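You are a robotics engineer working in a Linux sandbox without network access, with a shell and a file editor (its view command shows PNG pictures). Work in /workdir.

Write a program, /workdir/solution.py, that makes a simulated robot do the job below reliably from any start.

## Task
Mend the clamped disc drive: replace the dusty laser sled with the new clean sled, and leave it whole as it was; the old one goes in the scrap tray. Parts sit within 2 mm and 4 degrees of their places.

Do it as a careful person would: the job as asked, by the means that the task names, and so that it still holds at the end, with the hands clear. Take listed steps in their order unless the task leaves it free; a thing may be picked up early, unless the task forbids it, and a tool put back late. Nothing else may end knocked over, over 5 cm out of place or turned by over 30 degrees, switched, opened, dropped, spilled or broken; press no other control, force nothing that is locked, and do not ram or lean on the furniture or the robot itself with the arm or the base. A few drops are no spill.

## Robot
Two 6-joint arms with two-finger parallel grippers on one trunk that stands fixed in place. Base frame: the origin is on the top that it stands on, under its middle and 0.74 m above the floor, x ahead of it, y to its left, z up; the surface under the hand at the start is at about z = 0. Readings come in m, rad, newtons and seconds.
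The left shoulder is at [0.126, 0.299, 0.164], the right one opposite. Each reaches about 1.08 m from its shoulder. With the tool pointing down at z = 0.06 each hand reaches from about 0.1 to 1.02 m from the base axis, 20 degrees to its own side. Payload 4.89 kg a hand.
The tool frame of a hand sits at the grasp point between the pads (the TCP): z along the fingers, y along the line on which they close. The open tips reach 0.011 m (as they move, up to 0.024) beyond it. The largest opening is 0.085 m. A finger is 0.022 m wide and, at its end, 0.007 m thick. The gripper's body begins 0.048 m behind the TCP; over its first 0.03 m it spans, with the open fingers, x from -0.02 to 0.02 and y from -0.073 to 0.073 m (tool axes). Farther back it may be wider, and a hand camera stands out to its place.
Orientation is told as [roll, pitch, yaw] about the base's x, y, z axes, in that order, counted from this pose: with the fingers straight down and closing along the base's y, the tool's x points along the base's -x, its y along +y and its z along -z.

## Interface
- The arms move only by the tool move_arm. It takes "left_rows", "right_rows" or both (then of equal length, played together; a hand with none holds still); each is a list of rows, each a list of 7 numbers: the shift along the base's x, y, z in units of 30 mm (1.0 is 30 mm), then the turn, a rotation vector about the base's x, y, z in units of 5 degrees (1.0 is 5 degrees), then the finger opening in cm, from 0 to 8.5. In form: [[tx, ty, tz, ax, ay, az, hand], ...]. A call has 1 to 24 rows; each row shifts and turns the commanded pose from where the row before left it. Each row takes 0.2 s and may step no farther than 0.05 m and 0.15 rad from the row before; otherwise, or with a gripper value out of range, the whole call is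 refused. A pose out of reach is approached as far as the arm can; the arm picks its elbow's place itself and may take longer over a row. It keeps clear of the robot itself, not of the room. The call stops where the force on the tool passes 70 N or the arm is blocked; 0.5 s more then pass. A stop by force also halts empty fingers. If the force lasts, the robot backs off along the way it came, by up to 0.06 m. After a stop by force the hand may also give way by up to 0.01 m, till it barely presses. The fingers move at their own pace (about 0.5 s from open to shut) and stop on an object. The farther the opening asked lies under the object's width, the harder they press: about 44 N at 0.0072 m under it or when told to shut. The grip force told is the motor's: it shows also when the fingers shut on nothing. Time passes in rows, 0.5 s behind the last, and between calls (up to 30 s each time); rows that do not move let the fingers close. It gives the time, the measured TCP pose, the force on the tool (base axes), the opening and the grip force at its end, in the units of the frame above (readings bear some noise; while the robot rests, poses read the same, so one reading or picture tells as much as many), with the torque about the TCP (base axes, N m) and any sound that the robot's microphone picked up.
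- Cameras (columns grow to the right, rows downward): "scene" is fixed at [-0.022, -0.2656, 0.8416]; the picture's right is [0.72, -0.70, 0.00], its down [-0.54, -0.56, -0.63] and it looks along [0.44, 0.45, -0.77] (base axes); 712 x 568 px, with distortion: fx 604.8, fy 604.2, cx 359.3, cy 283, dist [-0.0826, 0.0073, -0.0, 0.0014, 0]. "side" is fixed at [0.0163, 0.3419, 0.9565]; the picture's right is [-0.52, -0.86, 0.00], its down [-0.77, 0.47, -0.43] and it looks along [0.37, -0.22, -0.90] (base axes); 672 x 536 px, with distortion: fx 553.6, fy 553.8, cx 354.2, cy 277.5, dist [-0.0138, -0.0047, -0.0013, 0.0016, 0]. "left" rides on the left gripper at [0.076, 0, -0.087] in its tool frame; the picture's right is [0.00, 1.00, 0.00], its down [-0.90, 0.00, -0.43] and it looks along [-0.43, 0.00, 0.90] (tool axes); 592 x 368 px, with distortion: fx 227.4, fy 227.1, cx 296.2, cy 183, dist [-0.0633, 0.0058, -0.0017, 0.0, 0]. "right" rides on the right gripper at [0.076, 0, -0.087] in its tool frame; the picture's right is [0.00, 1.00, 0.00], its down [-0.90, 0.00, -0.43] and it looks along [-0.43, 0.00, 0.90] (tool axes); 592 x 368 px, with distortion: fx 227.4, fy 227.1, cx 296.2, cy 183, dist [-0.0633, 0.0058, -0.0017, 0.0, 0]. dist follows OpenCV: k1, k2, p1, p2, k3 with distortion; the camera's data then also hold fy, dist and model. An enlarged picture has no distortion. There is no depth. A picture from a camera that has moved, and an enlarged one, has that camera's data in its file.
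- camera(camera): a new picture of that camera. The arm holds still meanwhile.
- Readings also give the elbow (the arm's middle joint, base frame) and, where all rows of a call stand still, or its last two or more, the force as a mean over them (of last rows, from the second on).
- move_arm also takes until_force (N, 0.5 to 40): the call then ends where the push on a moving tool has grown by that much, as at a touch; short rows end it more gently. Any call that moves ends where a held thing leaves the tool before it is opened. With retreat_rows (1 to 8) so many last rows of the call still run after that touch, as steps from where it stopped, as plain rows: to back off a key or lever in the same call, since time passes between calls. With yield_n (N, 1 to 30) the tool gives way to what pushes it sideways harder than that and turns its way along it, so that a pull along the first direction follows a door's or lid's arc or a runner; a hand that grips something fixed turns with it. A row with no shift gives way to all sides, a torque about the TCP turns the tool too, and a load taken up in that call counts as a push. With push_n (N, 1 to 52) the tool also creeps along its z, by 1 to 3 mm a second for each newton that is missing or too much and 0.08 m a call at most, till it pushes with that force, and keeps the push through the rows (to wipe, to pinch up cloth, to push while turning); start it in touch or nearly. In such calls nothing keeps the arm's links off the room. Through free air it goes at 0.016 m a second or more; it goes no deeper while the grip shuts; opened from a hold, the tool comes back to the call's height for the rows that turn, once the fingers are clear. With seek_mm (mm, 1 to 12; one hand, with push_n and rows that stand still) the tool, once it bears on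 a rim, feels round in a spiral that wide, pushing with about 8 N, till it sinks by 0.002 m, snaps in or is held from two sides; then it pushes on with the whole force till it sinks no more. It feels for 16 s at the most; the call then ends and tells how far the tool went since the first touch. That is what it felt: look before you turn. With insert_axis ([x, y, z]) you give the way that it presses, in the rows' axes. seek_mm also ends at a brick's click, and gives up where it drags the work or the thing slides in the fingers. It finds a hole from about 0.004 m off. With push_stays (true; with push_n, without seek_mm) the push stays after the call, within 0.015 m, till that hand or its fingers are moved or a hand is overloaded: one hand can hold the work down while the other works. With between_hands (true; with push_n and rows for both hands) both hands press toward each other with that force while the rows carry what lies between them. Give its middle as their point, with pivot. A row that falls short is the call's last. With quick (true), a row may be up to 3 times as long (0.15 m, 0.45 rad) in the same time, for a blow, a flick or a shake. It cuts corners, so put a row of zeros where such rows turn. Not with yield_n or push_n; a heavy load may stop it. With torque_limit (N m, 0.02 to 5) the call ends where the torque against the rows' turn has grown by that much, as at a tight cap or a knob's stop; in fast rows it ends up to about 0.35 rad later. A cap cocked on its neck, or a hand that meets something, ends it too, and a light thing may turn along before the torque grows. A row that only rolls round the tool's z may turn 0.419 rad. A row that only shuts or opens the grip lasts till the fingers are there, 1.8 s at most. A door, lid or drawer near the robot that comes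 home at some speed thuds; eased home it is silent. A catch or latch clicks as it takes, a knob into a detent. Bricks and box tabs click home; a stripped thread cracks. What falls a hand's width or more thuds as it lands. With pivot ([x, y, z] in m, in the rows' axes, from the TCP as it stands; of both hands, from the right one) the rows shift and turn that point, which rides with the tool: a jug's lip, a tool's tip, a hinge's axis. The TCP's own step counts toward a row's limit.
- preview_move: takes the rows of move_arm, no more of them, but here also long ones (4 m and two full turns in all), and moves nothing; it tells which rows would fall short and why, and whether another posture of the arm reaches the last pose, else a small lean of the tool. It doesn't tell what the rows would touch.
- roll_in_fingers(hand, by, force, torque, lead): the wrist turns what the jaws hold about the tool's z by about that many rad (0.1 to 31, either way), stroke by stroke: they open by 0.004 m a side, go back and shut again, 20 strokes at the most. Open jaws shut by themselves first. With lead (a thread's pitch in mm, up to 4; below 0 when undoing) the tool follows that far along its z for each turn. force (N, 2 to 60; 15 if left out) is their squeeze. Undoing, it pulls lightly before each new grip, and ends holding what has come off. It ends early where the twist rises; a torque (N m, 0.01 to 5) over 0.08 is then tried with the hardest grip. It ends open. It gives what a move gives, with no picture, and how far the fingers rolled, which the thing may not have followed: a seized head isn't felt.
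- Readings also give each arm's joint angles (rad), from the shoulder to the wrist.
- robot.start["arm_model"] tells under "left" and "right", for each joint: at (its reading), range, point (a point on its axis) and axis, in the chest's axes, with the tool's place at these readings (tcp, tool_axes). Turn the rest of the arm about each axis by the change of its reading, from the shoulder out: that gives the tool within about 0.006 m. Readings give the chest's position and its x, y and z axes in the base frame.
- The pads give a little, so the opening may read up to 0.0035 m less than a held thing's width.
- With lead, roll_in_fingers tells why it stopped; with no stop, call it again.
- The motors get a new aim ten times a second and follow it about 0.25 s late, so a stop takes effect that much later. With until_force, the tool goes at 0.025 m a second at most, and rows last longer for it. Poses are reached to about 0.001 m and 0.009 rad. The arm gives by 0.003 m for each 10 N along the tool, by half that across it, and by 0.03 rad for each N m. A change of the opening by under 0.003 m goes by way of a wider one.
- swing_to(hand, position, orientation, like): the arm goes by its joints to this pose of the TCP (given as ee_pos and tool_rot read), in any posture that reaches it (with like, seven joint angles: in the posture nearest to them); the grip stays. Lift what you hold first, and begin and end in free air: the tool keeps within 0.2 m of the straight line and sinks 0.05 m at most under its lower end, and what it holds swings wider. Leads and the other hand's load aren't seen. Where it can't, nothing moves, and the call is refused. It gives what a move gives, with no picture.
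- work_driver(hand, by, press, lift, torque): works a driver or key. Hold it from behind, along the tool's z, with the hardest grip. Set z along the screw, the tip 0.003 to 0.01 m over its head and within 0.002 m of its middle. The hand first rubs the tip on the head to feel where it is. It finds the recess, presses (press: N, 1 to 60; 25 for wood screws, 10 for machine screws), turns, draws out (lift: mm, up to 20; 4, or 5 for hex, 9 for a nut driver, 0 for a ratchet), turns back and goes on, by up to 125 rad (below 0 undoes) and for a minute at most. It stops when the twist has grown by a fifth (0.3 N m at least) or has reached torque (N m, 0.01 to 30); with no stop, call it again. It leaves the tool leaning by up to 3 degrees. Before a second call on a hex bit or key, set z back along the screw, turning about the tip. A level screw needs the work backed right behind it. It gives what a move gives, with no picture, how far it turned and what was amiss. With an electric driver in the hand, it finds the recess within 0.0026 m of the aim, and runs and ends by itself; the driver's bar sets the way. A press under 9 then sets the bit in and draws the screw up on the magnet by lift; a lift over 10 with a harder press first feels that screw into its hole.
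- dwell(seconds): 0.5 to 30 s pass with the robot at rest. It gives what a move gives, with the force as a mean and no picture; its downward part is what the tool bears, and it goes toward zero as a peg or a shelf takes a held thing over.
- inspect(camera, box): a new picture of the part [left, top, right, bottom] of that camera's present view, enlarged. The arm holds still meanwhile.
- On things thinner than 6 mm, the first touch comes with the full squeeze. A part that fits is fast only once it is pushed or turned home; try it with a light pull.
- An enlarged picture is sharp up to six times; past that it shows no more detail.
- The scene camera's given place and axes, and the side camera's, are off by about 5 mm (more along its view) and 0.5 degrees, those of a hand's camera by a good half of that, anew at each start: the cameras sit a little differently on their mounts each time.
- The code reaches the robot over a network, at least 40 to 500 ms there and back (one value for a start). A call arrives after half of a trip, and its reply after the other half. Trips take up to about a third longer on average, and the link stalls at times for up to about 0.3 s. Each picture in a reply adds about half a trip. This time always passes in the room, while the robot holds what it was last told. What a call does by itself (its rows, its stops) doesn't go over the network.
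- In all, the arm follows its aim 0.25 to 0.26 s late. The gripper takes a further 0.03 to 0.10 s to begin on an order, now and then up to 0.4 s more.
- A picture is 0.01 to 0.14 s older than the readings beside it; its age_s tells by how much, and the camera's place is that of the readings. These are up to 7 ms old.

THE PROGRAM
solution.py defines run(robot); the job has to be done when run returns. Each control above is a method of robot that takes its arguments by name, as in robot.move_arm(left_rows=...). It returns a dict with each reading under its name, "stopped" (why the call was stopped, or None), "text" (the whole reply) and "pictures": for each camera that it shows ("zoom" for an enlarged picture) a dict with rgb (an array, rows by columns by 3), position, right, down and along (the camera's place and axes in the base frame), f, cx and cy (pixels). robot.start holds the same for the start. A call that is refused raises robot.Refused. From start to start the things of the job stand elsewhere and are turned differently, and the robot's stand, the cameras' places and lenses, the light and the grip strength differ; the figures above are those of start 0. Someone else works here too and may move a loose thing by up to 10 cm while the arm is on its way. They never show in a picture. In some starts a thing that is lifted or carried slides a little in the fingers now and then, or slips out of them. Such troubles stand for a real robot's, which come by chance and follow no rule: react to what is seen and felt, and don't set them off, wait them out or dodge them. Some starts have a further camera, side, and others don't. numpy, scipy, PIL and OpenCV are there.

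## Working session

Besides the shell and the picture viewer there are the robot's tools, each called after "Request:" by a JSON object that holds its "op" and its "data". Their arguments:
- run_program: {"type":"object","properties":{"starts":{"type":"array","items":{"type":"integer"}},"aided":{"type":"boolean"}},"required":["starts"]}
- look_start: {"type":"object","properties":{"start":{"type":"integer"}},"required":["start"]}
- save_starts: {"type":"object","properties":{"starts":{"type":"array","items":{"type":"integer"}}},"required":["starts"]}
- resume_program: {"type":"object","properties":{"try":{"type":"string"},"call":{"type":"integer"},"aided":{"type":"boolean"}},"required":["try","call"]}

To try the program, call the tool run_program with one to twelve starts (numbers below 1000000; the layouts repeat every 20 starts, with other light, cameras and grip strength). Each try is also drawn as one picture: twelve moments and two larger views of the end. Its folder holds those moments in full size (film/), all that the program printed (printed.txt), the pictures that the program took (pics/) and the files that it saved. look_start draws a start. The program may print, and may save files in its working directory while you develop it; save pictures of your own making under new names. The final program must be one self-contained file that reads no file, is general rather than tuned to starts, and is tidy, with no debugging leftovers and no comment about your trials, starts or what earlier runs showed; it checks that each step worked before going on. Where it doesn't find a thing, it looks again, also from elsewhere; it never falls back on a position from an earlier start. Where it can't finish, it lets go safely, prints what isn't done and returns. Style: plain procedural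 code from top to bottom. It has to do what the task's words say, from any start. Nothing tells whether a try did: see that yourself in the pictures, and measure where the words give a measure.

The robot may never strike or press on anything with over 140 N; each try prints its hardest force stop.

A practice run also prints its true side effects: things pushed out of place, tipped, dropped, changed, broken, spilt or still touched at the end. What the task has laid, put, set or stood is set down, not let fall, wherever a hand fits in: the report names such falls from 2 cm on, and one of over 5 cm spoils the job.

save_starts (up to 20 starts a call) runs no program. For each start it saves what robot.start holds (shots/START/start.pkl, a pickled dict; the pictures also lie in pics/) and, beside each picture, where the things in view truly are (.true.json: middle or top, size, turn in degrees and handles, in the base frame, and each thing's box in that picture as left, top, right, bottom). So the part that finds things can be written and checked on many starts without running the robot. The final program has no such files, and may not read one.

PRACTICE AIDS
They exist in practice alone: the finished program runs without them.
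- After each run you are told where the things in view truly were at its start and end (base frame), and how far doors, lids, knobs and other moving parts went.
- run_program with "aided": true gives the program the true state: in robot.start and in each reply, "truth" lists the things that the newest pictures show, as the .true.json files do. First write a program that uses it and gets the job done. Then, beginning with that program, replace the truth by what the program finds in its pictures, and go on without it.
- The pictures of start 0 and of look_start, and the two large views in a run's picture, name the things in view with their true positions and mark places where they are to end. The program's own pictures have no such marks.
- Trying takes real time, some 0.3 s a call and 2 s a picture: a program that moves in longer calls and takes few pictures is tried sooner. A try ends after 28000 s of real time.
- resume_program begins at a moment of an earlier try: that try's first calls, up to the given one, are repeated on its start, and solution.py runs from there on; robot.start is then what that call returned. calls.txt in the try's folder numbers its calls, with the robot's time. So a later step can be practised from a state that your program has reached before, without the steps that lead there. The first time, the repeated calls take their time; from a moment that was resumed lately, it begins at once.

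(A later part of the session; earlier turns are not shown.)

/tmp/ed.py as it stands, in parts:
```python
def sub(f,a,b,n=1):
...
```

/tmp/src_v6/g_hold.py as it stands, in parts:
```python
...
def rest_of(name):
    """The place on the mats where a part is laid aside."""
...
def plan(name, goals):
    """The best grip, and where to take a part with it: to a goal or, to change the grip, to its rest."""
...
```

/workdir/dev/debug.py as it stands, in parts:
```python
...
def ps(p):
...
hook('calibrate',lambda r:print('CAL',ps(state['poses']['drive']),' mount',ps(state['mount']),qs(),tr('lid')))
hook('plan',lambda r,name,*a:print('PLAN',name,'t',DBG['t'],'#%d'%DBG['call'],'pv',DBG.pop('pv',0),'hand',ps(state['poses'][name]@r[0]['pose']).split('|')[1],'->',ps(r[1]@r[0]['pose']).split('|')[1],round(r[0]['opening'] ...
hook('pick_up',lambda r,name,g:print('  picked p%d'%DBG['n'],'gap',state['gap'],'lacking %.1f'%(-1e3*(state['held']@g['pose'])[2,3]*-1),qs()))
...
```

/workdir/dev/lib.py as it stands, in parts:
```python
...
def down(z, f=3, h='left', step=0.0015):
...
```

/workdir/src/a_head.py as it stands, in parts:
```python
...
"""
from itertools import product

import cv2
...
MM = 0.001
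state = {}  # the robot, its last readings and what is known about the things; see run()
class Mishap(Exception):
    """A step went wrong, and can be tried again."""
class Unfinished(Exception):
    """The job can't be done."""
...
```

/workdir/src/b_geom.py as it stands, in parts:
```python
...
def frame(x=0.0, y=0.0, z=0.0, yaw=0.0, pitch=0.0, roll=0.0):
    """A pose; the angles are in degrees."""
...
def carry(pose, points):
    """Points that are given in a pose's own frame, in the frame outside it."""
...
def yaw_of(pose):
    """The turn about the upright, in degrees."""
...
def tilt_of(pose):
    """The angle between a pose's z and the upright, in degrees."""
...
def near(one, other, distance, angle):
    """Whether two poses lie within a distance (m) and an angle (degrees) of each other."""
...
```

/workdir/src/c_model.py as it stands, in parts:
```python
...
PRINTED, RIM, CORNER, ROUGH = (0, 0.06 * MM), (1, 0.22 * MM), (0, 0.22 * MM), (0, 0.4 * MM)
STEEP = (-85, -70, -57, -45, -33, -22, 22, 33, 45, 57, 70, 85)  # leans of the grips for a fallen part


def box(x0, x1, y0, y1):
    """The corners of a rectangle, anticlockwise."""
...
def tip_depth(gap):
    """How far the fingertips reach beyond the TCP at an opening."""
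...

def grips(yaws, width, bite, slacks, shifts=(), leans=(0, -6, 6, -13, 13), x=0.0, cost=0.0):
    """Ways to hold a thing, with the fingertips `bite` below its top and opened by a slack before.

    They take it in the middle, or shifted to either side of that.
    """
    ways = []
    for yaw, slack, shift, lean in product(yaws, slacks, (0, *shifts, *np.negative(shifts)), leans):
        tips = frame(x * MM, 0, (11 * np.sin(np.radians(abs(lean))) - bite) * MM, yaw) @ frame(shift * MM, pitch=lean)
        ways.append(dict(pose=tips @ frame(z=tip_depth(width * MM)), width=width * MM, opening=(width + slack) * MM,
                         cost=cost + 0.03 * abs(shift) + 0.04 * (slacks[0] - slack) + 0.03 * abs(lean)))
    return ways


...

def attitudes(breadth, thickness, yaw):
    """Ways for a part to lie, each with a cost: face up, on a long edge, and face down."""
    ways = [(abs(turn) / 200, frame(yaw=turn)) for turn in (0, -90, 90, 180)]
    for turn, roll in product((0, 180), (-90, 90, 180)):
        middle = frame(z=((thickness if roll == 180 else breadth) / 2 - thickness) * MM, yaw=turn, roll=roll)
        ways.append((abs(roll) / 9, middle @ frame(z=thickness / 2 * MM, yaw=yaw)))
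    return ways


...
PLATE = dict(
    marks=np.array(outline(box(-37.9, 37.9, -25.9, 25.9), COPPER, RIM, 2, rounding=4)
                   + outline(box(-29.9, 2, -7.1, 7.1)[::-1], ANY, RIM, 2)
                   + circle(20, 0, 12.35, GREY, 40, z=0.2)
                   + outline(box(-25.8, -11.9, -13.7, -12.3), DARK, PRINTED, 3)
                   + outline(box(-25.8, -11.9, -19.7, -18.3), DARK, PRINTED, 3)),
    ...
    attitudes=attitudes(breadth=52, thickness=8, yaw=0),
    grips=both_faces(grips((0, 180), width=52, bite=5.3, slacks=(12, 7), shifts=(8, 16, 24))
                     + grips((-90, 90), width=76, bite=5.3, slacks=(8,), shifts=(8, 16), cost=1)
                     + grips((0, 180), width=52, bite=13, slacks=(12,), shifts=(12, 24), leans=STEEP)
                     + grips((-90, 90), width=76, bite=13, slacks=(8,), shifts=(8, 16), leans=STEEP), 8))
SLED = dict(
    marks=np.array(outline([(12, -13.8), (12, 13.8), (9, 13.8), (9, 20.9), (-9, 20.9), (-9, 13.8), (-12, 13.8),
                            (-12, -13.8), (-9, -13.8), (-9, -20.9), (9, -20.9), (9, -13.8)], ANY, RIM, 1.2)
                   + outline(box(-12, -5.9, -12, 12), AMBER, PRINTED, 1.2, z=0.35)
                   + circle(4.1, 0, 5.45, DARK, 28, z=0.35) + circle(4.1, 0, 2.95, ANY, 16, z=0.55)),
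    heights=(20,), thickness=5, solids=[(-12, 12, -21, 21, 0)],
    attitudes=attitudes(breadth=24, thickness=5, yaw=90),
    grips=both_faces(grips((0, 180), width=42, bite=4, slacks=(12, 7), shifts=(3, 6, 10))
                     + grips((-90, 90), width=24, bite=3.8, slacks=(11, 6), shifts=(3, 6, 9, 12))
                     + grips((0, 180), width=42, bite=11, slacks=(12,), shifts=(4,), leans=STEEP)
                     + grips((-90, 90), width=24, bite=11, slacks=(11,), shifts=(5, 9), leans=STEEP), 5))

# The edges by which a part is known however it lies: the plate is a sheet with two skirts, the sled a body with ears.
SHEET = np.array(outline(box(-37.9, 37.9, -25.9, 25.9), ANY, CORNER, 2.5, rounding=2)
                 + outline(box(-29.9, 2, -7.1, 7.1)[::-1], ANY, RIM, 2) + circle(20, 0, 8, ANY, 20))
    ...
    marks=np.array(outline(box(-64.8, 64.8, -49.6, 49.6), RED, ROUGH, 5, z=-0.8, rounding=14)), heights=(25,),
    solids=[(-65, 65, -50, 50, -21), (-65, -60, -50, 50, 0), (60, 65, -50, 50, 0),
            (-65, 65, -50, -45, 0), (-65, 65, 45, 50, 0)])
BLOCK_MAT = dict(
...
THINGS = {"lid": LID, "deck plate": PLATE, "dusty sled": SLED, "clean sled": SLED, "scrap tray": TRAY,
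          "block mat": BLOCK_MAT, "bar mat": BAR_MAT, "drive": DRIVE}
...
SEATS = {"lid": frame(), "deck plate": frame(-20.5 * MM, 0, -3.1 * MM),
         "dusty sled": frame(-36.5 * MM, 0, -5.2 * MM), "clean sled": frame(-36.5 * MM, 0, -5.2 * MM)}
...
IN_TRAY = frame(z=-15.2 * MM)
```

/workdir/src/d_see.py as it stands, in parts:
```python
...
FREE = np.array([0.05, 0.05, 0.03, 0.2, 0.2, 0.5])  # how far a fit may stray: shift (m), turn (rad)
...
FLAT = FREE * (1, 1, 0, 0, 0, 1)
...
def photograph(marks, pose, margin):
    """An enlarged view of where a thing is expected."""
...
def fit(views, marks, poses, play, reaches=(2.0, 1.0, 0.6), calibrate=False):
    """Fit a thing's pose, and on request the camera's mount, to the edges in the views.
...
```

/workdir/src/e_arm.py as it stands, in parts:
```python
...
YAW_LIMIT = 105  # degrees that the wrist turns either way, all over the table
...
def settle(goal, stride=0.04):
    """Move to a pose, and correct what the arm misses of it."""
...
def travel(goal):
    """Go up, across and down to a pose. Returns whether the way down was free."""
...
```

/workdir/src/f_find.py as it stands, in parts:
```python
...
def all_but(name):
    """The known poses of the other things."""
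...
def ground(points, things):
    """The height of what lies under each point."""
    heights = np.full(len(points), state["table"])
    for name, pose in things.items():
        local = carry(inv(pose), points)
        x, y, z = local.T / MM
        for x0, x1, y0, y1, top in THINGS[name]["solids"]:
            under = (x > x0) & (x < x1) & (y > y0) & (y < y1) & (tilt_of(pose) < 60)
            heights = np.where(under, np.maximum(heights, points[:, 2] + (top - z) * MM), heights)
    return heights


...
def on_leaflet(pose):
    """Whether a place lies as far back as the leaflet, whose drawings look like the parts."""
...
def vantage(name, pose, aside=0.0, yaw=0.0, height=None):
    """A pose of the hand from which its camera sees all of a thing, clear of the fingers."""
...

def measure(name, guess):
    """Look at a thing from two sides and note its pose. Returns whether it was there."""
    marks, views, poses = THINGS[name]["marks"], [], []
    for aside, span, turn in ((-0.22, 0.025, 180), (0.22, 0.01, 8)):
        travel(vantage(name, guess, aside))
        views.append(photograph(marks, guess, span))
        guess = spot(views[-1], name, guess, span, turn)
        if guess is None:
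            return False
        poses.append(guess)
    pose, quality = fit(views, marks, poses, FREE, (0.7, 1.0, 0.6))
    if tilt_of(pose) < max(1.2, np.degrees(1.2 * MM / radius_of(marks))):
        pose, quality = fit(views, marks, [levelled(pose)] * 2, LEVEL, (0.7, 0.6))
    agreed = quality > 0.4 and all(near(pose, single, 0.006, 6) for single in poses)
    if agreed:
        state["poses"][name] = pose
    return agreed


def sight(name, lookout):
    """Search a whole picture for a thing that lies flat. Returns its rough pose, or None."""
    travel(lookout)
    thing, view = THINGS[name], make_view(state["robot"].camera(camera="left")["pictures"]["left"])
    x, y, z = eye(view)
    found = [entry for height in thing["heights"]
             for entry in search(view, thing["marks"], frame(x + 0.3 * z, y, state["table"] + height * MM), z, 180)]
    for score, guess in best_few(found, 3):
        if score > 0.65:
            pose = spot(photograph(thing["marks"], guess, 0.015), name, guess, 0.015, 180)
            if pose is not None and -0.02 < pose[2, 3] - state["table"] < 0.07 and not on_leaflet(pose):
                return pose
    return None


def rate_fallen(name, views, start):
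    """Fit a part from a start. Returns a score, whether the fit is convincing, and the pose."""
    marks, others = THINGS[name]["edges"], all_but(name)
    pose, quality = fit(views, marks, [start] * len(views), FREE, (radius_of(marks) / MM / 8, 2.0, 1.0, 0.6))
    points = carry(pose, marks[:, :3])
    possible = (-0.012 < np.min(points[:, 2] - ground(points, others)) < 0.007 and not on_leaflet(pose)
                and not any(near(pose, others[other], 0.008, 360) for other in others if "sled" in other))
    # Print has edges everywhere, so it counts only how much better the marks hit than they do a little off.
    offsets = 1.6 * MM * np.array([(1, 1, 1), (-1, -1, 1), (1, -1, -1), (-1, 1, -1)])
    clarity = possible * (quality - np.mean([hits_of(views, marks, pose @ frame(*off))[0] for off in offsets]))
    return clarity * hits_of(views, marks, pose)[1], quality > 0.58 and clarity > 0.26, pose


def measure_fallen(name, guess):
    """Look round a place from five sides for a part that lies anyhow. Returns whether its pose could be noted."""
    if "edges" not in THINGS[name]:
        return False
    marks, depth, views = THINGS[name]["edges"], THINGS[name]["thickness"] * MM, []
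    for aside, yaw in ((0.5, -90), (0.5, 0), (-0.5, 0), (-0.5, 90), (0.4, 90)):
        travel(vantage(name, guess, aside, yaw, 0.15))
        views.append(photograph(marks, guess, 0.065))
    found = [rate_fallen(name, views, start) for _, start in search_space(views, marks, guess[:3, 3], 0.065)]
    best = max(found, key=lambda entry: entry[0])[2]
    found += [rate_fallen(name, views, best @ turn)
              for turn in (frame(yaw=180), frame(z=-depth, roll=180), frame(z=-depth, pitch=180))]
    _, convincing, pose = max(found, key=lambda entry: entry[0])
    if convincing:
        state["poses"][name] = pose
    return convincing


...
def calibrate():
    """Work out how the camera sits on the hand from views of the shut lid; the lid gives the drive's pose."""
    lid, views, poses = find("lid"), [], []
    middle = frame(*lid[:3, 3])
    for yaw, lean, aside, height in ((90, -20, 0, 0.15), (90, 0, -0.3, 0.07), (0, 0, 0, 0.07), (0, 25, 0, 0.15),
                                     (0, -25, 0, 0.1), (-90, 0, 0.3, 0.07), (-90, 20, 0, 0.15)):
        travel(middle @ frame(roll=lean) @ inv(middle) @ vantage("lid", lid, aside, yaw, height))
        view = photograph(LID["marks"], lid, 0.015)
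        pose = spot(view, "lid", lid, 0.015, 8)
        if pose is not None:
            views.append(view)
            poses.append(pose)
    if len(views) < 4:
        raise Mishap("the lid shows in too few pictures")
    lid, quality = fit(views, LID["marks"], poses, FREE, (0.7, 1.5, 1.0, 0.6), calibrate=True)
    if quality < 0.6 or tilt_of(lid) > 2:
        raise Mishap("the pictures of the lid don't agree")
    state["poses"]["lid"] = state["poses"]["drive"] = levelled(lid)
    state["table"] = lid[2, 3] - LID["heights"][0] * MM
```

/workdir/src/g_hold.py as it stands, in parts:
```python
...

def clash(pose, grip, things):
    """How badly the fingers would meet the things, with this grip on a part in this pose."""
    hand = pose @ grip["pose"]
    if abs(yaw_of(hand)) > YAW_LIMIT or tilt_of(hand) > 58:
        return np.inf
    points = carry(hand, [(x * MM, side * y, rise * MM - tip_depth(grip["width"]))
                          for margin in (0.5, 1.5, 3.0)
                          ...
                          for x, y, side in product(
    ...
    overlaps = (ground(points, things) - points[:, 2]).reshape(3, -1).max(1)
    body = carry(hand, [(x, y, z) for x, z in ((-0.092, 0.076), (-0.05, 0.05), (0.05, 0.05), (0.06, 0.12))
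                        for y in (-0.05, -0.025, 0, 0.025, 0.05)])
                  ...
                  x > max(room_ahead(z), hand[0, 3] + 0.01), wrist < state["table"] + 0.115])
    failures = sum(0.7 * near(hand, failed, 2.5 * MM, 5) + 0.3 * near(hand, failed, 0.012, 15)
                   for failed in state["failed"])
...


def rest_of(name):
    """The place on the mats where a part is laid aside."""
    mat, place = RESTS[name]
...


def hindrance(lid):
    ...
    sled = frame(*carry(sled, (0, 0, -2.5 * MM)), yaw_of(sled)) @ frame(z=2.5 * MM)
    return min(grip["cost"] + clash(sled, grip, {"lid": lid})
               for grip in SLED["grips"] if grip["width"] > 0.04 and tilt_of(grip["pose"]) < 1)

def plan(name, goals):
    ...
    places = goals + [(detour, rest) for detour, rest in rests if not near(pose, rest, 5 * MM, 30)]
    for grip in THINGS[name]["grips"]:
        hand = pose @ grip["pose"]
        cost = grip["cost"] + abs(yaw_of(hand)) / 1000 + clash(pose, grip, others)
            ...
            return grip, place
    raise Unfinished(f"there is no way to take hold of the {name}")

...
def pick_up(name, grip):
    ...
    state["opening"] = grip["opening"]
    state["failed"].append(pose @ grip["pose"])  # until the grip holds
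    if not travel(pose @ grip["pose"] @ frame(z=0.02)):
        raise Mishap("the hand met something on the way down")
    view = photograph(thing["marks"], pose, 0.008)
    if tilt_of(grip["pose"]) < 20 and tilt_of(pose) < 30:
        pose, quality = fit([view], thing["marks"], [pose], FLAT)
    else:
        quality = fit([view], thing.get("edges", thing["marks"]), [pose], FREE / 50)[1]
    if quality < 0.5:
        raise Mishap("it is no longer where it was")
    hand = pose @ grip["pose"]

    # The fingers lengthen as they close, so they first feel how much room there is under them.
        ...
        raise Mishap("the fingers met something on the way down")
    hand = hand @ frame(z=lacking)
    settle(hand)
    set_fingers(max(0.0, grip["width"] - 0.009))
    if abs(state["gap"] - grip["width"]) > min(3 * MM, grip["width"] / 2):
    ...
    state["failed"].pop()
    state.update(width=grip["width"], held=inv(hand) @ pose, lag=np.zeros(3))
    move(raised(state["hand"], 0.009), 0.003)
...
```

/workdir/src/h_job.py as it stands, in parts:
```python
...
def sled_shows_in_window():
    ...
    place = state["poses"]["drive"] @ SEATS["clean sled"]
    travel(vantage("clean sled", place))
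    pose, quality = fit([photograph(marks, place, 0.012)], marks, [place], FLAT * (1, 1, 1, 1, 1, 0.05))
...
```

```bash
cd /workdir; rm -rf /tmp/src_v7; cp -r src /tmp/src_v7; python3 - <<'E'
exec(open('/tmp/ed.py').read())
import re
sub('src/a_head.py','from itertools import product\n','from functools import cache\nfrom heapq import heappop, heappush\nfrom itertools import product\n')
s=open('src/c_model.py').read()
a=s.index('def grips('); b=s.index('def attitudes(')
s=s[:a]+'''def grips(yaws, width, bite, slacks, shifts=(), leans=(0, -6, 6, -13, 13), twists=(0,), x=0.0, cost=0.0):
    """Ways to hold a thing, with the fingertips `bite` below its top and opened by a slack before.

    They take it in the middle, or shifted to either side of that. Fingers that come down twisted
    turn the thing straight as they close: the hand's pose on it is "start" before that, and "pose" after.
    """
    ways = []
    for yaw, slack, shift, lean, twist in product(yaws, slacks, (0, *shifts, *np.negative(shifts)), leans, twists):
        tips = frame(x * MM, 0, (11 * np.sin(np.radians(abs(lean))) - bite) * MM, yaw) @ frame(shift * MM)
        hand = frame(pitch=lean) @ frame(z=tip_depth(width * MM))
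        ways.append(dict(start=tips @ frame(yaw=twist) @ hand, pose=tips @ hand, width=width * MM,
                         opening=(width + slack + 0.4 * abs(twist)) * MM,
                         cost=cost + 0.04 * (slacks[0] - slack) + 0.03 * (abs(shift) + abs(lean) + abs(twist))))
    return ways


def both_faces(ways, thickness, length, depth):
    """Grips from above and the same ones from below, if the pads cover enough of the side (length, depth) they take."""
    below, firm = frame(z=-thickness * MM, pitch=180), []
    side = MM * np.array(list(product(np.linspace(-length / 2, length / 2, 19), np.linspace(0.1, 0.9, 5) * depth)))
    for way in ways + [dict(way, start=below @ way["start"], pose=below @ way["pose"]) for way in ways]:
        x, _, z = carry(inv(way["pose"]), side @ [np.cross(way["pose"][:3, 1], (0, 0, 1)), (0, 0, -1)]).T
        if np.mean((np.abs(x) < 11 * MM) & (z > -tip_depth(way["width"]))) * length * depth > 10:
            firm.append(way)
    return firm


'''+s[b:]
a=s.index('    grips=both_faces(grips((0, 180), width=52'); b=s.index('SLED = dict(')
s=s[:a]+'''    grips=both_faces(grips((0, 180), width=52, bite=5.3, slacks=(12, 7), shifts=(8, 16, 24))
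                     + grips((0, 180), width=52, bite=13, slacks=(12,), shifts=(12, 24), leans=STEEP), 8, 70, 8)
    + both_faces(grips((-90, 90), width=76, bite=5.3, slacks=(8,), shifts=(8, 16), cost=1)
                 + grips((-90, 90), width=76, bite=13, slacks=(8,), shifts=(8, 16), leans=STEEP), 8, 52, 1.2))
'''+s[b:]
a=s.index('    grips=both_faces(grips((0, 180), width=42'); b=s.index('\n# The edges by which')
s=s[:a]+'''    grips=both_faces(grips((0, 180), width=42, bite=4, slacks=(12, 7), shifts=(3, 6, 10))
                     + grips((0, 180), width=42, bite=4, slacks=(7,), shifts=(3, 6), twists=(-10, 10), cost=0.5)
                     + grips((0, 180), width=42, bite=11, slacks=(12,), shifts=(4,), leans=STEEP), 5, 18, 2.2)
    + both_faces(grips((-90, 90), width=24, bite=3.8, slacks=(11, 6), shifts=(3, 6, 9, 12))
                 + grips((-90, 90), width=24, bite=3.8, slacks=(9,), shifts=(3, 6, 9), twists=TWISTS, cost=0.5)
                 + grips((-90, 90), width=24, bite=11, slacks=(11,), shifts=(5, 9), leans=STEEP), 5, 28, 5.4))
'''+s[b:]
open('src/c_model.py','w').write(s)
sub('src/c_model.py','''  # leans of the grips for a fallen part
''','''  # leans of the grips for a fallen part
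TWISTS = (-36, -24, -12, 12, 24, 36)  # turns of the grips for a part that lies askew in a gap
''')
sub('src/c_model.py','''    solids=[(-65, 65, -50, 50, -21), (-65, -60, -50, 50, 0), (60, 65, -50, 50, 0),
            (-65, 65, -50, -45, 0), (-65, 65, 45, 50, 0)])''','''    solids=[(-60, 60, -45, 45, -21), (-65, -60, -42, 42, 0), (60, 65, -42, 42, 0), (-57, 57, -50, -45, 0),
            (-57, 57, 45, 50, 0)] + [(x - 4, x + 4, y - 4, y + 4, 0) for x, y in box(-58.5, 58.5, -43.5, 43.5)])''')

sub('src/f_find.py','''        local = carry(inv(pose), points)
        x, y, z = local.T / MM
        for x0, x1, y0, y1, top in THINGS[name]["solids"]:
            under = (x > x0) & (x < x1) & (y > y0) & (y < y1) & (tilt_of(pose) < 60)
            heights = np.where(under, np.maximum(heights, points[:, 2] + (top - z) * MM), heights)
''','''        if tilt_of(pose) < 60:
            x, y, z = carry(inv(pose), points).T / MM
            for x0, x1, y0, y1, top in THINGS[name]["solids"]:
                under = (x > x0) & (x < x1) & (y > y0) & (y < y1)
                heights[under] = np.maximum(heights[under], points[under, 2] + (top - z[under]) * MM)
''')
sub('src/f_find.py','''def measure(name, guess):
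''','''def look_from(hand):
    """Take the empty hand and its camera to a pose, or as near to it as the arm gets."""
    try:
        travel(hand)
    except Mishap as mishap:
        print(f"on the way to a look: {mishap}")


def measure(name, guess):
''')
sub('src/f_find.py','travel(vantage(name, guess, aside))','look_from(vantage(name, guess, aside))')
sub('src/f_find.py','travel(lookout)','look_from(lookout)')
sub('src/f_find.py','travel(vantage(name, guess, aside, yaw, 0.15))','look_from(vantage(name, guess, aside, yaw, 0.15))')
sub('src/f_find.py','travel(middle @','look_from(middle @')
sub('src/h_job.py','travel(vantage("clean sled", place))','look_from(vantage("clean sled", place))')
sub('src/f_find.py','''    possible = (-0.012 < np.min(points[:, 2] - ground(points, others)) < 0.007 and not on_leaflet(pose)
''','''    gaps = points[:, 2] - ground(points, others)
    possible = (gaps.min() < 0.007 and np.percentile(gaps, 20) > -0.01 and not on_leaflet(pose)
''')

s=open('src/g_hold.py').read()
a=s.index('def clash('); b=s.index('    body = carry(hand')
s=s[:a]+'''@cache
def finger_points(width, opening):
    """The room that the fingers sweep as they close, in the hand's frame, grown by each of four margins.

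    Each point comes with the length of finger that goes ahead of it on the way down.
    """
    sections = (0, 11, 7, 0), (7, 11, 9.5, 7), (14, 11, 12, 14), (21, 11, 13.5, 21), (32, 20, 36, 0)
    return np.array([(x * MM, side * y, rise * MM - tip_depth(width), ahead * MM)
                     for margin in (-1.5, 0.5, 1.5, 3.0) for rise, half_width, thickness, ahead in sections
                     for x, y, side in product(np.linspace(-half_width - margin, half_width + margin, 9),
                                               np.linspace(width / 2 + MM, opening / 2 + (thickness + margin) * MM, 6),
                                               (-1, 1))])


def clash(hand, grip, things):
    """How badly the hand would meet the things, in this pose and with this grip."""
    if abs(yaw_of(hand)) > YAW_LIMIT or tilt_of(hand) > 58:
        return np.inf
    fingers = finger_points(grip["width"], grip["opening"])
    points = carry(hand, fingers[:, :3])
    overlaps = ground(points, things) - points[:, 2]
    overlaps = (overlaps + (overlaps > 0) * fingers[:, 3]).reshape(4, -1).max(1)
'''+s[b:]
a=s.index('    failures = sum(0.7'); b=s.index('def rest_of(')
s=s[:a]+'''    squeeze = np.clip((overlaps[1:] - MM) / (2 * MM), 0, 2) @ (4.0, 0.4, 0.2)
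    return squeeze + 20 * struck + (tilt_of(hand) / 35) ** 2


def setbacks(hand):
    """How much it speaks against a pose of the hand that things went wrong in it, or near it."""
    return sum(near(hand, failed, 2.5 * MM, 5) + 0.5 * near(hand, failed, 0.012, 15) for failed in state["failed"])


'''+s[b:]
a=s.index('    for grip in THINGS[name]["grips"]:\n        hand = pose'); b=s.index('    raise Unfinished(f"there is no way')
s=s[:a]+'''    ways = THINGS[name]["grips"]
    for number, grip in enumerate(ways):
        hand = pose @ grip["start"]
        heappush(options, (grip["cost"] + abs(yaw_of(hand)) / 1000 + clash(hand, grip, others), number, -1))
    while options and options[0][0] < np.inf:
        cost, number, choice = heappop(options)
        grip = ways[number]
        if choice < 0:  # only a grip that is among the cheapest is tried with each place
            cost += setbacks(pose @ grip["start"])
            for choice, (detour, place) in enumerate(places):
                hand = place @ grip["pose"]
                heappush(options, (cost + detour + clash(hand, grip, others) + setbacks(hand), number, choice))
        elif reachable(pose @ grip["start"]) and reachable(places[choice][1] @ grip["pose"]):
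            return grip, places[choice][1]
'''+s[b:]
open('src/g_hold.py','w').write(s)
sub('src/g_hold.py','''    return min(grip["cost"] + clash(sled, grip, {"lid": lid})
''','''    return min(grip["cost"] + clash(sled @ grip["start"], grip, {"lid": lid})
''')
sub('src/g_hold.py','''    state["failed"].append(pose @ grip["pose"])  # until the grip holds
    if not travel(pose @ grip["pose"] @ frame(z=0.02)):
        raise Mishap("the hand met something on the way down")
    view = photograph(thing["marks"], pose, 0.008)
    if tilt_of(grip["pose"]) < 20 and tilt_of(pose) < 30:
        pose, quality = fit([view], thing["marks"], [pose], FLAT)
    else:
        quality = fit([view], thing.get("edges", thing["marks"]), [pose], FREE / 50)[1]
    if quality < 0.5:
        raise Mishap("it is no longer where it was")
    hand = pose @ grip["pose"]
''','''    state["failed"].append(pose @ grip["start"])  # until the grip holds
    if not travel(pose @ grip["start"] @ frame(z=0.02)):
        raise Mishap("the hand met something on the way down")
    if tilt_of(grip["pose"]) < 20 and tilt_of(pose) < 30:  # the camera sees its top face from here
        pose, quality = fit([photograph(thing["marks"], pose, 0.008)], thing["marks"], [pose], FLAT)
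        if quality < 0.5:
            raise Mishap("it is no longer where it was")
    hand = pose @ grip["start"]
''')
sub('src/g_hold.py','''    hand = hand @ frame(z=lacking)
    settle(hand)
''','''    settle(hand @ frame(z=lacking))
''')
sub('src/g_hold.py','held=inv(hand) @ pose, lag','held=inv(grip["pose"] @ frame(z=lacking)), lag')
E
sed -i "s/ps(state\['poses'\]\[name\]@r\[0\]\['pose'\]).split('|')\[1\]/ps(state['poses'][name]@r[0]['start'])/; s/round(r\[0\]\['opening'\]\*1e3),'to'/'%d\/%d'%(round(r[0]['width']*1e3),round(r[0]['opening']*1e3)),'to'/" dev/debug.py
awk 'length>120{print FILENAME": "FNR": "length}' src/*.py
cat > dev/t22.py <<'E'
exec(open('/workdir/dev/vis.py').read())
import time
state.update(failed=[],shoulder=np.array([0.126,0.299,0.164]))
reachable=lambda h:True
P=dict(drive=frame(.355,.222,.035)); P['scrap tray']=frame(.319,.395,.024); P['bar mat']=frame(.464,.421,.002); P['block mat']=frame(.3825,-.1305,.002)
print(len(SLED['grips']),len(PLATE['grips']))
def show(name,pose,goal,extra={}):
    state['poses']=dict(P,**extra); state['poses'][name]=pose; t=time.time()
    g,pl=plan(name,[(0,goal)]); o=all_but(name)
    print('%-10s'%name,ps(pose),'| start',ps(g['start']),'w',round(g['width']*1e3),round(g['opening']*1e3),'cost %.2f %.2f %.2f'%(g['cost'],clash(pose@g['start'],g,o),clash(pl@g['pose'],g,o)),'goal' if pl is goal else 'rest','%.1fs'%(time.time()-t))
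state['poses']=P; L={'lid':rest_of('lid')}
for n in ('lid','deck plate'):
    show(n,P['drive']@SEATS[n],rest_of(n),L); show(n,rest_of(n),P['drive']@SEATS[n],L)
show('dusty sled',P['drive']@SEATS['dusty sled'],P['scrap tray']@IN_TRAY,L)
show('clean sled',rest_of('clean sled'),P['drive']@SEATS['dusty sled'],L)
T=P['scrap tray']@IN_TRAY
for yaw in range(0,180,15):
    show('dusty sled',frame(.3455,.3286,.0055,yaw),T,L)
show('dusty sled',frame(.3455,.3286,0,-81,0,180),frame(.319,.395,.004,90,0,180),L)
show('dusty sled',frame(.2836,.3215,0,-58,0,180),frame(.319,.395,.004,90,0,180),L)
show('deck plate',frame(.4028,.3049,.0229,-11.4,-0.1,-45.8),rest_of('deck plate'),L)
E
time python3 dev/t22.py
```

```text
1848 798
lid        355.00 222.00 35.00 | 0.00 0.00 0.00 | start 3.50 0.00 27.36 | 0.00 0.00 -90.00 w 3 22 cost 0.00 0.00 0.00 goal 0.0s
lid        419.20 -130.50 16.90 | 0.00 0.00 0.00 | start 3.50 0.00 27.36 | 0.00 0.00 -90.00 w 3 22 cost 0.00 0.00 0.00 goal 0.0s
deck plate 334.50 222.00 31.90 | 0.00 0.00 0.00 | start 0.00 0.00 15.20 | 0.00 0.00 0.00 w 52 64 cost 0.00 0.00 0.00 goal 0.5s
deck plate 464.50 384.80 18.20 | 0.00 0.00 0.00 | start 0.00 0.00 15.20 | 0.00 0.00 0.00 w 52 64 cost 0.00 0.00 0.00 goal 0.3s
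dusty sled 318.50 222.00 29.80 | 0.00 0.00 0.00 | start 0.00 0.00 18.10 | 0.00 0.00 0.00 w 42 54 cost 0.00 0.00 0.00 goal 0.9s
clean sled 298.70 -90.50 17.30 | 0.00 0.00 0.00 | start 0.00 0.00 18.10 | 0.00 0.00 0.00 w 42 54 cost 0.00 0.00 0.00 goal 1.0s
dusty sled 345.50 328.60 5.50 | 0.00 0.00 0.00 | start 0.00 0.00 20.06 | 0.00 0.00 -90.00 w 24 35 cost 0.00 0.00 0.00 goal 1.0s
dusty sled 345.50 328.60 5.50 | 0.00 0.00 15.00 | start 0.00 0.00 20.06 | 0.00 0.00 -102.00 w 24 38 cost 0.86 0.33 0.00 goal 1.0s
dusty sled 345.50 328.60 5.50 | 0.00 0.00 30.00 | start 2.18 -1.10 21.92 | 0.00 -13.00 -114.00 w 24 43 cost 1.79 0.14 0.14 goal 0.9s
dusty sled 345.50 328.60 5.50 | 0.00 0.00 45.00 | start 3.15 -1.66 21.92 | 0.00 -13.00 -126.00 w 24 47 cost 2.15 1.34 0.14 goal 0.8s
dusty sled 345.50 328.60 5.50 | 0.00 0.00 60.00 | start 0.00 0.00 20.06 | 0.00 0.00 -90.00 w 24 35 cost 0.00 29.20 0.00 goal 0.8s
dusty sled 345.50 328.60 5.50 | 0.00 0.00 75.00 | start 0.00 0.00 18.10 | 0.00 0.00 10.00 w 42 53 cost 0.80 1.10 0.00 goal 0.9s
dusty sled 345.50 328.60 5.50 | 0.00 0.00 90.00 | start 0.00 0.00 18.10 | 0.00 0.00 0.00 w 42 54 cost 0.00 0.00 0.00 goal 1.1s
dusty sled 345.50 328.60 5.50 | 0.00 0.00 105.00 | start -1.10 -0.86 20.01 | 0.00 13.00 -10.00 w 42 53 cost 1.37 0.14 0.14 goal 1.0s
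dusty sled 345.50 328.60 5.50 | 0.00 0.00 120.00 | start 0.00 0.00 20.06 | 0.00 0.00 -90.00 w 24 35 cost 0.00 29.20 0.00 goal 1.0s
dusty sled 345.50 328.60 5.50 | 0.00 0.00 135.00 | start 1.47 3.98 21.08 | 0.00 6.00 -54.00 w 24 47 cost 1.94 3.83 0.03 goal 1.0s
dusty sled 345.50 328.60 5.50 | 0.00 0.00 150.00 | start 0.00 0.00 20.06 | 0.00 0.00 -66.00 w 24 43 cost 1.22 1.06 0.00 goal 1.0s
dusty sled 345.50 328.60 5.50 | 0.00 0.00 165.00 | start 0.00 0.00 20.06 | 0.00 0.00 -78.00 w 24 38 cost 0.86 0.33 0.00 goal 1.1s
dusty sled 345.50 328.60 0.00 | 180.00 0.00 -81.00 | start 0.00 0.00 -23.10 | -180.00 0.00 -170.00 w 42 53 cost 0.80 0.40 0.00 goal 0.8s
dusty sled 283.60 321.50 0.00 | 180.00 0.00 -58.00 | start 10.00 0.00 -23.10 | 180.00 0.00 0.00 w 42 49 cost 0.50 0.40 0.00 goal 0.7s
deck plate 402.80 304.90 22.90 | -45.80 -0.10 -11.40 | start -0.00 -11.13 10.74 | 0.00 -13.00 90.00 w 76 84 cost 1.63 0.88 0.14 goal 0.4s
real	0m17.376s
user	0m17.227s
sys	0m0.121s
```

```bash
cd /workdir && ls && wc -l src/*.py && cat dev/build.sh dev/buildx.sh && cat dev/debug.py && cat dev/x1.py && ls dev runs 2>/dev/null | head -100
```

```text
dev
pics
runs
shots
solution.py
src
start0
   29 src/a_head.py
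   53 src/b_geom.py
  177 src/c_model.py
  264 src/d_see.py
  101 src/e_arm.py
  161 src/f_find.py
  219 src/g_hold.py
  137 src/h_job.py
 1141 total
#!/bin/bash
cd /workdir
if [ "$1" = final ]; then cat src/*.py > solution.py; else cat src/*.py dev/debug.py > solution.py; fi
python3 -c "import ast;ast.parse(open('solution.py').read())" && python3 -c "import solution" && wc -l solution.py; rm -rf __pycache__
#!/bin/bash
cd /workdir; dev/build.sh >/dev/null
python3 - $1 <<'P'
import sys
s=open('solution.py').read(); open('solution.py','w').write(s.replace('_run=run\n',open(sys.argv[1]).read()+'\n_run=run\n'))
P
wc -l solution.py


# ---- development hooks
import pickle, time, os, warnings
warnings.simplefilter("ignore")
def ps(p):
    e=Rotation.from_matrix(p[:3,:3]).as_euler('xyz',degrees=True)
    return '%.2f %.2f %.2f | %.2f %.2f %.2f'%(*(p[:3,3]*1e3),*e)
DBG=dict(n=0,call=0,truth=[],t=0)
TRUE={'lid':'taped drive lid','deck plate':'deck plate','dusty sled':'dusty laser sled','clean sled':'clean sled','scrap tray':'scrap tray'}
def tr(name):
    for t in DBG['truth'] or []:
        if t['name']==TRUE.get(name): return '  TRUE %s yaw %s tilt %s z %s'%(t['centre'][:2],t['yaw']+90,t['tilt'],t['foot_top_z'])
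    return ''
DROP,MAXDROPS={'clean sled':0.55,'dusty sled':0.5,'deck plate':0.4,'lid':0.15},6
RNG=np.random.default_rng()
class Proxy:
    def __init__(s,r): s.r=r; s.start=r.start; s.Refused=r.Refused
    def __getattr__(s,k):
        def f(**a):
            rows=a.get('left_rows')
            if k=='move_arm' and DROP and state['width'] and rows and len(rows)>3 and np.hypot(*rows[0][:2])>0.3 and RNG.random()<DROP[DBG['name']] and DBG.get('drops',0)<MAXDROPS:
                i=RNG.integers(0,len(rows)-2); w=min(8.5,state['width']*100+1.2)
                s.r.move_arm(left_rows=rows[:i]+[r[:6]+[w] for r in rows[i:i+5]])
                s.r.dwell(seconds=0.5)
                out=s.r.move_arm(left_rows=[[0.0]*6+[rows[0][6]]]*3); DBG['call']+=2; DBG['drops']=DBG.get('drops',0)+1
                out['stopped']='TEST DROP'
            else: out=getattr(s.r,k)(**a)
            DBG['call']+=1
            if 'truth' in out: DBG['truth']=out['truth']
            if 'time_s' in out: DBG['t']=out['time_s']
            if k=='move_arm':
                snd=[l for l in out['text'].splitlines() if l.startswith('heard')]
                if out['stopped'] or snd or np.abs(out['left_ft_force']).max()>3.5:
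                    print('    #%d'%DBG['call'],out['left_ee_pos'],'F',out['left_ft_force'],'gap',out['left_finger_gap'],snd,(out['stopped'] or '')[:95].replace('the force on the tool changed by as much as was asked; the comman','TOUCH'))
            elif k=='preview_move':
                DBG['pv']=DBG.get('pv',0)+1
            else:
                DBG['n']+=1; pic=list(out['pictures'].values())[0]
                pickle.dump(dict(pic=pic,gap=state['gap'],mount=state['mount'],bracket=state['bracket'],truth=out.get('truth')),open('p%03d.pkl'%DBG['n'],'wb'))
            return out
        return f
def hook(name,after,before=None):
    old=globals()[name]
    def new(*a,**k):
        if before: before(*a,**k)
        r=old(*a,**k); after(r,*a,**k); return r
    globals()[name]=new
def _fit(r,views,marks,poses,play,*a,**k):
    DBG['q']=r[1]; DBG.setdefault('qs',[]).append((len(views),r[1],r[0],play is FREE))
hook('fit',_fit)
def qs():
    out=' '.join('%s%.2f'%('J' if n>1 else '',q) for n,q,p,f in DBG.get('qs',[])); DBG['qs']=[]; return 'q '+out
def _measure(r,name,guess):
    free=[p for n,q,p,f in DBG.get('qs',[]) if n>1 and f]
    print('  measure',name,'p%d'%DBG['n'],ps(state['poses'][name]) if r else 'FAILED',('(free %s)'%ps(free[-1]).split(' ',2)[2] if free else ''),qs(),tr(name))
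hook('measure',_measure)
hook('sight',lambda r,name,*a:print('  sight',name,'p%d'%DBG['n'],None if r is None else ps(r),qs()))
hook('measure_fallen',lambda r,name,*a:print('  fallen',name,'p%d'%DBG['n'],ps(state['poses'][name])+' T%d'%tilt_of(state['poses'][name]) if r else 'FAILED',tr(name),'\n     ',qs()))
hook('sled_shows_in_window',lambda r:print('  window p%d'%DBG['n'],r,ps(inv(state['poses']['drive']@SEATS['clean sled'])@DBG['qs'][-1][2]),qs(),tr('clean sled')))
hook('calibrate',lambda r:print('CAL',ps(state['poses']['drive']),' mount',ps(state['mount']),qs(),tr('lid')))
hook('plan',lambda r,name,*a:print('PLAN',name,'t',DBG['t'],'#%d'%DBG['call'],'pv',DBG.pop('pv',0),'hand',ps(state['poses'][name]@r[0]['start']),'->',ps(r[1]@r[0]['pose']).split('|')[1],'%d/%d'%(round(r[0]['width']*1e3),round(r[0]['opening']*1e3)),'to',ps(r[1])))
hook('pick_up',lambda r,name,g:print('  picked p%d'%DBG['n'],'gap',state['gap'],'lacking %.1f'%(-1e3*(state['held']@g['pose'])[2,3]*-1),qs()))
def _inhand(r,name):
    held=DBG['held']
    print('  in hand p%d'%DBG['n'],'LOST' if state['held'] is held else 'change '+ps(inv(held)@state['held']),qs(),tr(name))
hook('look_in_hand',_inhand,lambda name:DBG.update(held=state['held']))
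hook('set_down',lambda r,name,goal:print('  set down',r,'miss',ps(inv(goal)@state['hand']@state['held'])))
hook('pick_up',lambda *a:None,lambda name,g:DBG.update(name=name))
_run=run
def run(robot):
    t=time.process_time()
    import sys,io
    real=sys.stdout; log=open('log.txt','w',buffering=1); sys.stdout=log
    try: _run(Proxy(robot))
    finally: sys.stdout=real
    for l in open('log.txt'):
        if not l.startswith((' ','PLAN','CAL','The ')): print(l,end='')
    print(' '.join(l.split(' sits ')[1].split(' degrees')[0].replace(' mm and ','/') for l in open('log.txt') if ' sits ' in l), 'MENDED' if 'is mended' in open('log.txt').read() else 'FAILED')
    print('END t',DBG['t'],'calls',DBG['call'],'pics',DBG['n'],'cpu',round(time.process_time()-t))

def mend(to_do):
    park_right_arm(); survey(); take_off_lid()
    def put(name, place):
        find(name); keep=THINGS[name]['attitudes']
        THINGS[name]['attitudes']=[]
        try: ok=shift(name,[(0,place)])
        except Unfinished as e: ok=str(e)
        THINGS[name]['attitudes']=keep; print('PUT',name,ok)
    lay_aside('deck plate')
    for name in ('clean sled','deck plate'):
        lay_aside(name)
        A=THINGS[name]['attitudes']; rest=rest_of(name)
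        put(name,rest@A[4][1]); put(name,rest@A[6][1])
        if name=='deck plate':
            state['poses'][name]=rest
            find(name)
        else:
            d=state['poses']['drive']
            put(name,frame(d[0,3]-0.03,d[1,3]-0.15,state['table']+5.5*MM,40)@A[6][1])
            state['poses'][name]=frame(d[0,3]-0.01,d[1,3]-0.17,0.005)
        lay_aside(name)
dev:
ba.py
ba2.py
build.sh
buildx.sh
cal.py
debug.py
e1.py
e2.py
e3.py
e4.py
e5.py
e6.py
e7.py
e8.py
e9.py
lg.sh
lib.py
m0.npy
m0_left.npy
m1.npy
mont.py
ov.py
ov0.png
ov1.png
ov2.png
ov2.py
ov3.png
pp.sh
show.py
t1.py
t10.py
t11.py
t12.py
t13.py
t14.py
t15.py
t16.py
t17.py
t18.py
t19.py
t2.py
t20.py
t21.py
t22.py
t3.py
t4.py
t5.py
t6.py
t7.py
t8.py
t9.py
v1.py
v2.py
vis.py
x1.py

runs:
002_start0
003_start0
004_start0
005_start0
006_start0
007_start0
008_start0
009_start0
010_start0
011_start21
012_start1
012_start2
012_start3
012_start4
012_start5
012_start6
013_start6
014_start6
015_start10
015_start12
015_start14
015_start7
015_start8
015_start9
016_start11
016_start13
016_start15
016_start16
016_start17
016_start18
016_start19
016_start26
016_start28
016_start32
016_start41
016_start48
017_start11
017_start13
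017_start15
017_start17
018_start1
018_start11
```

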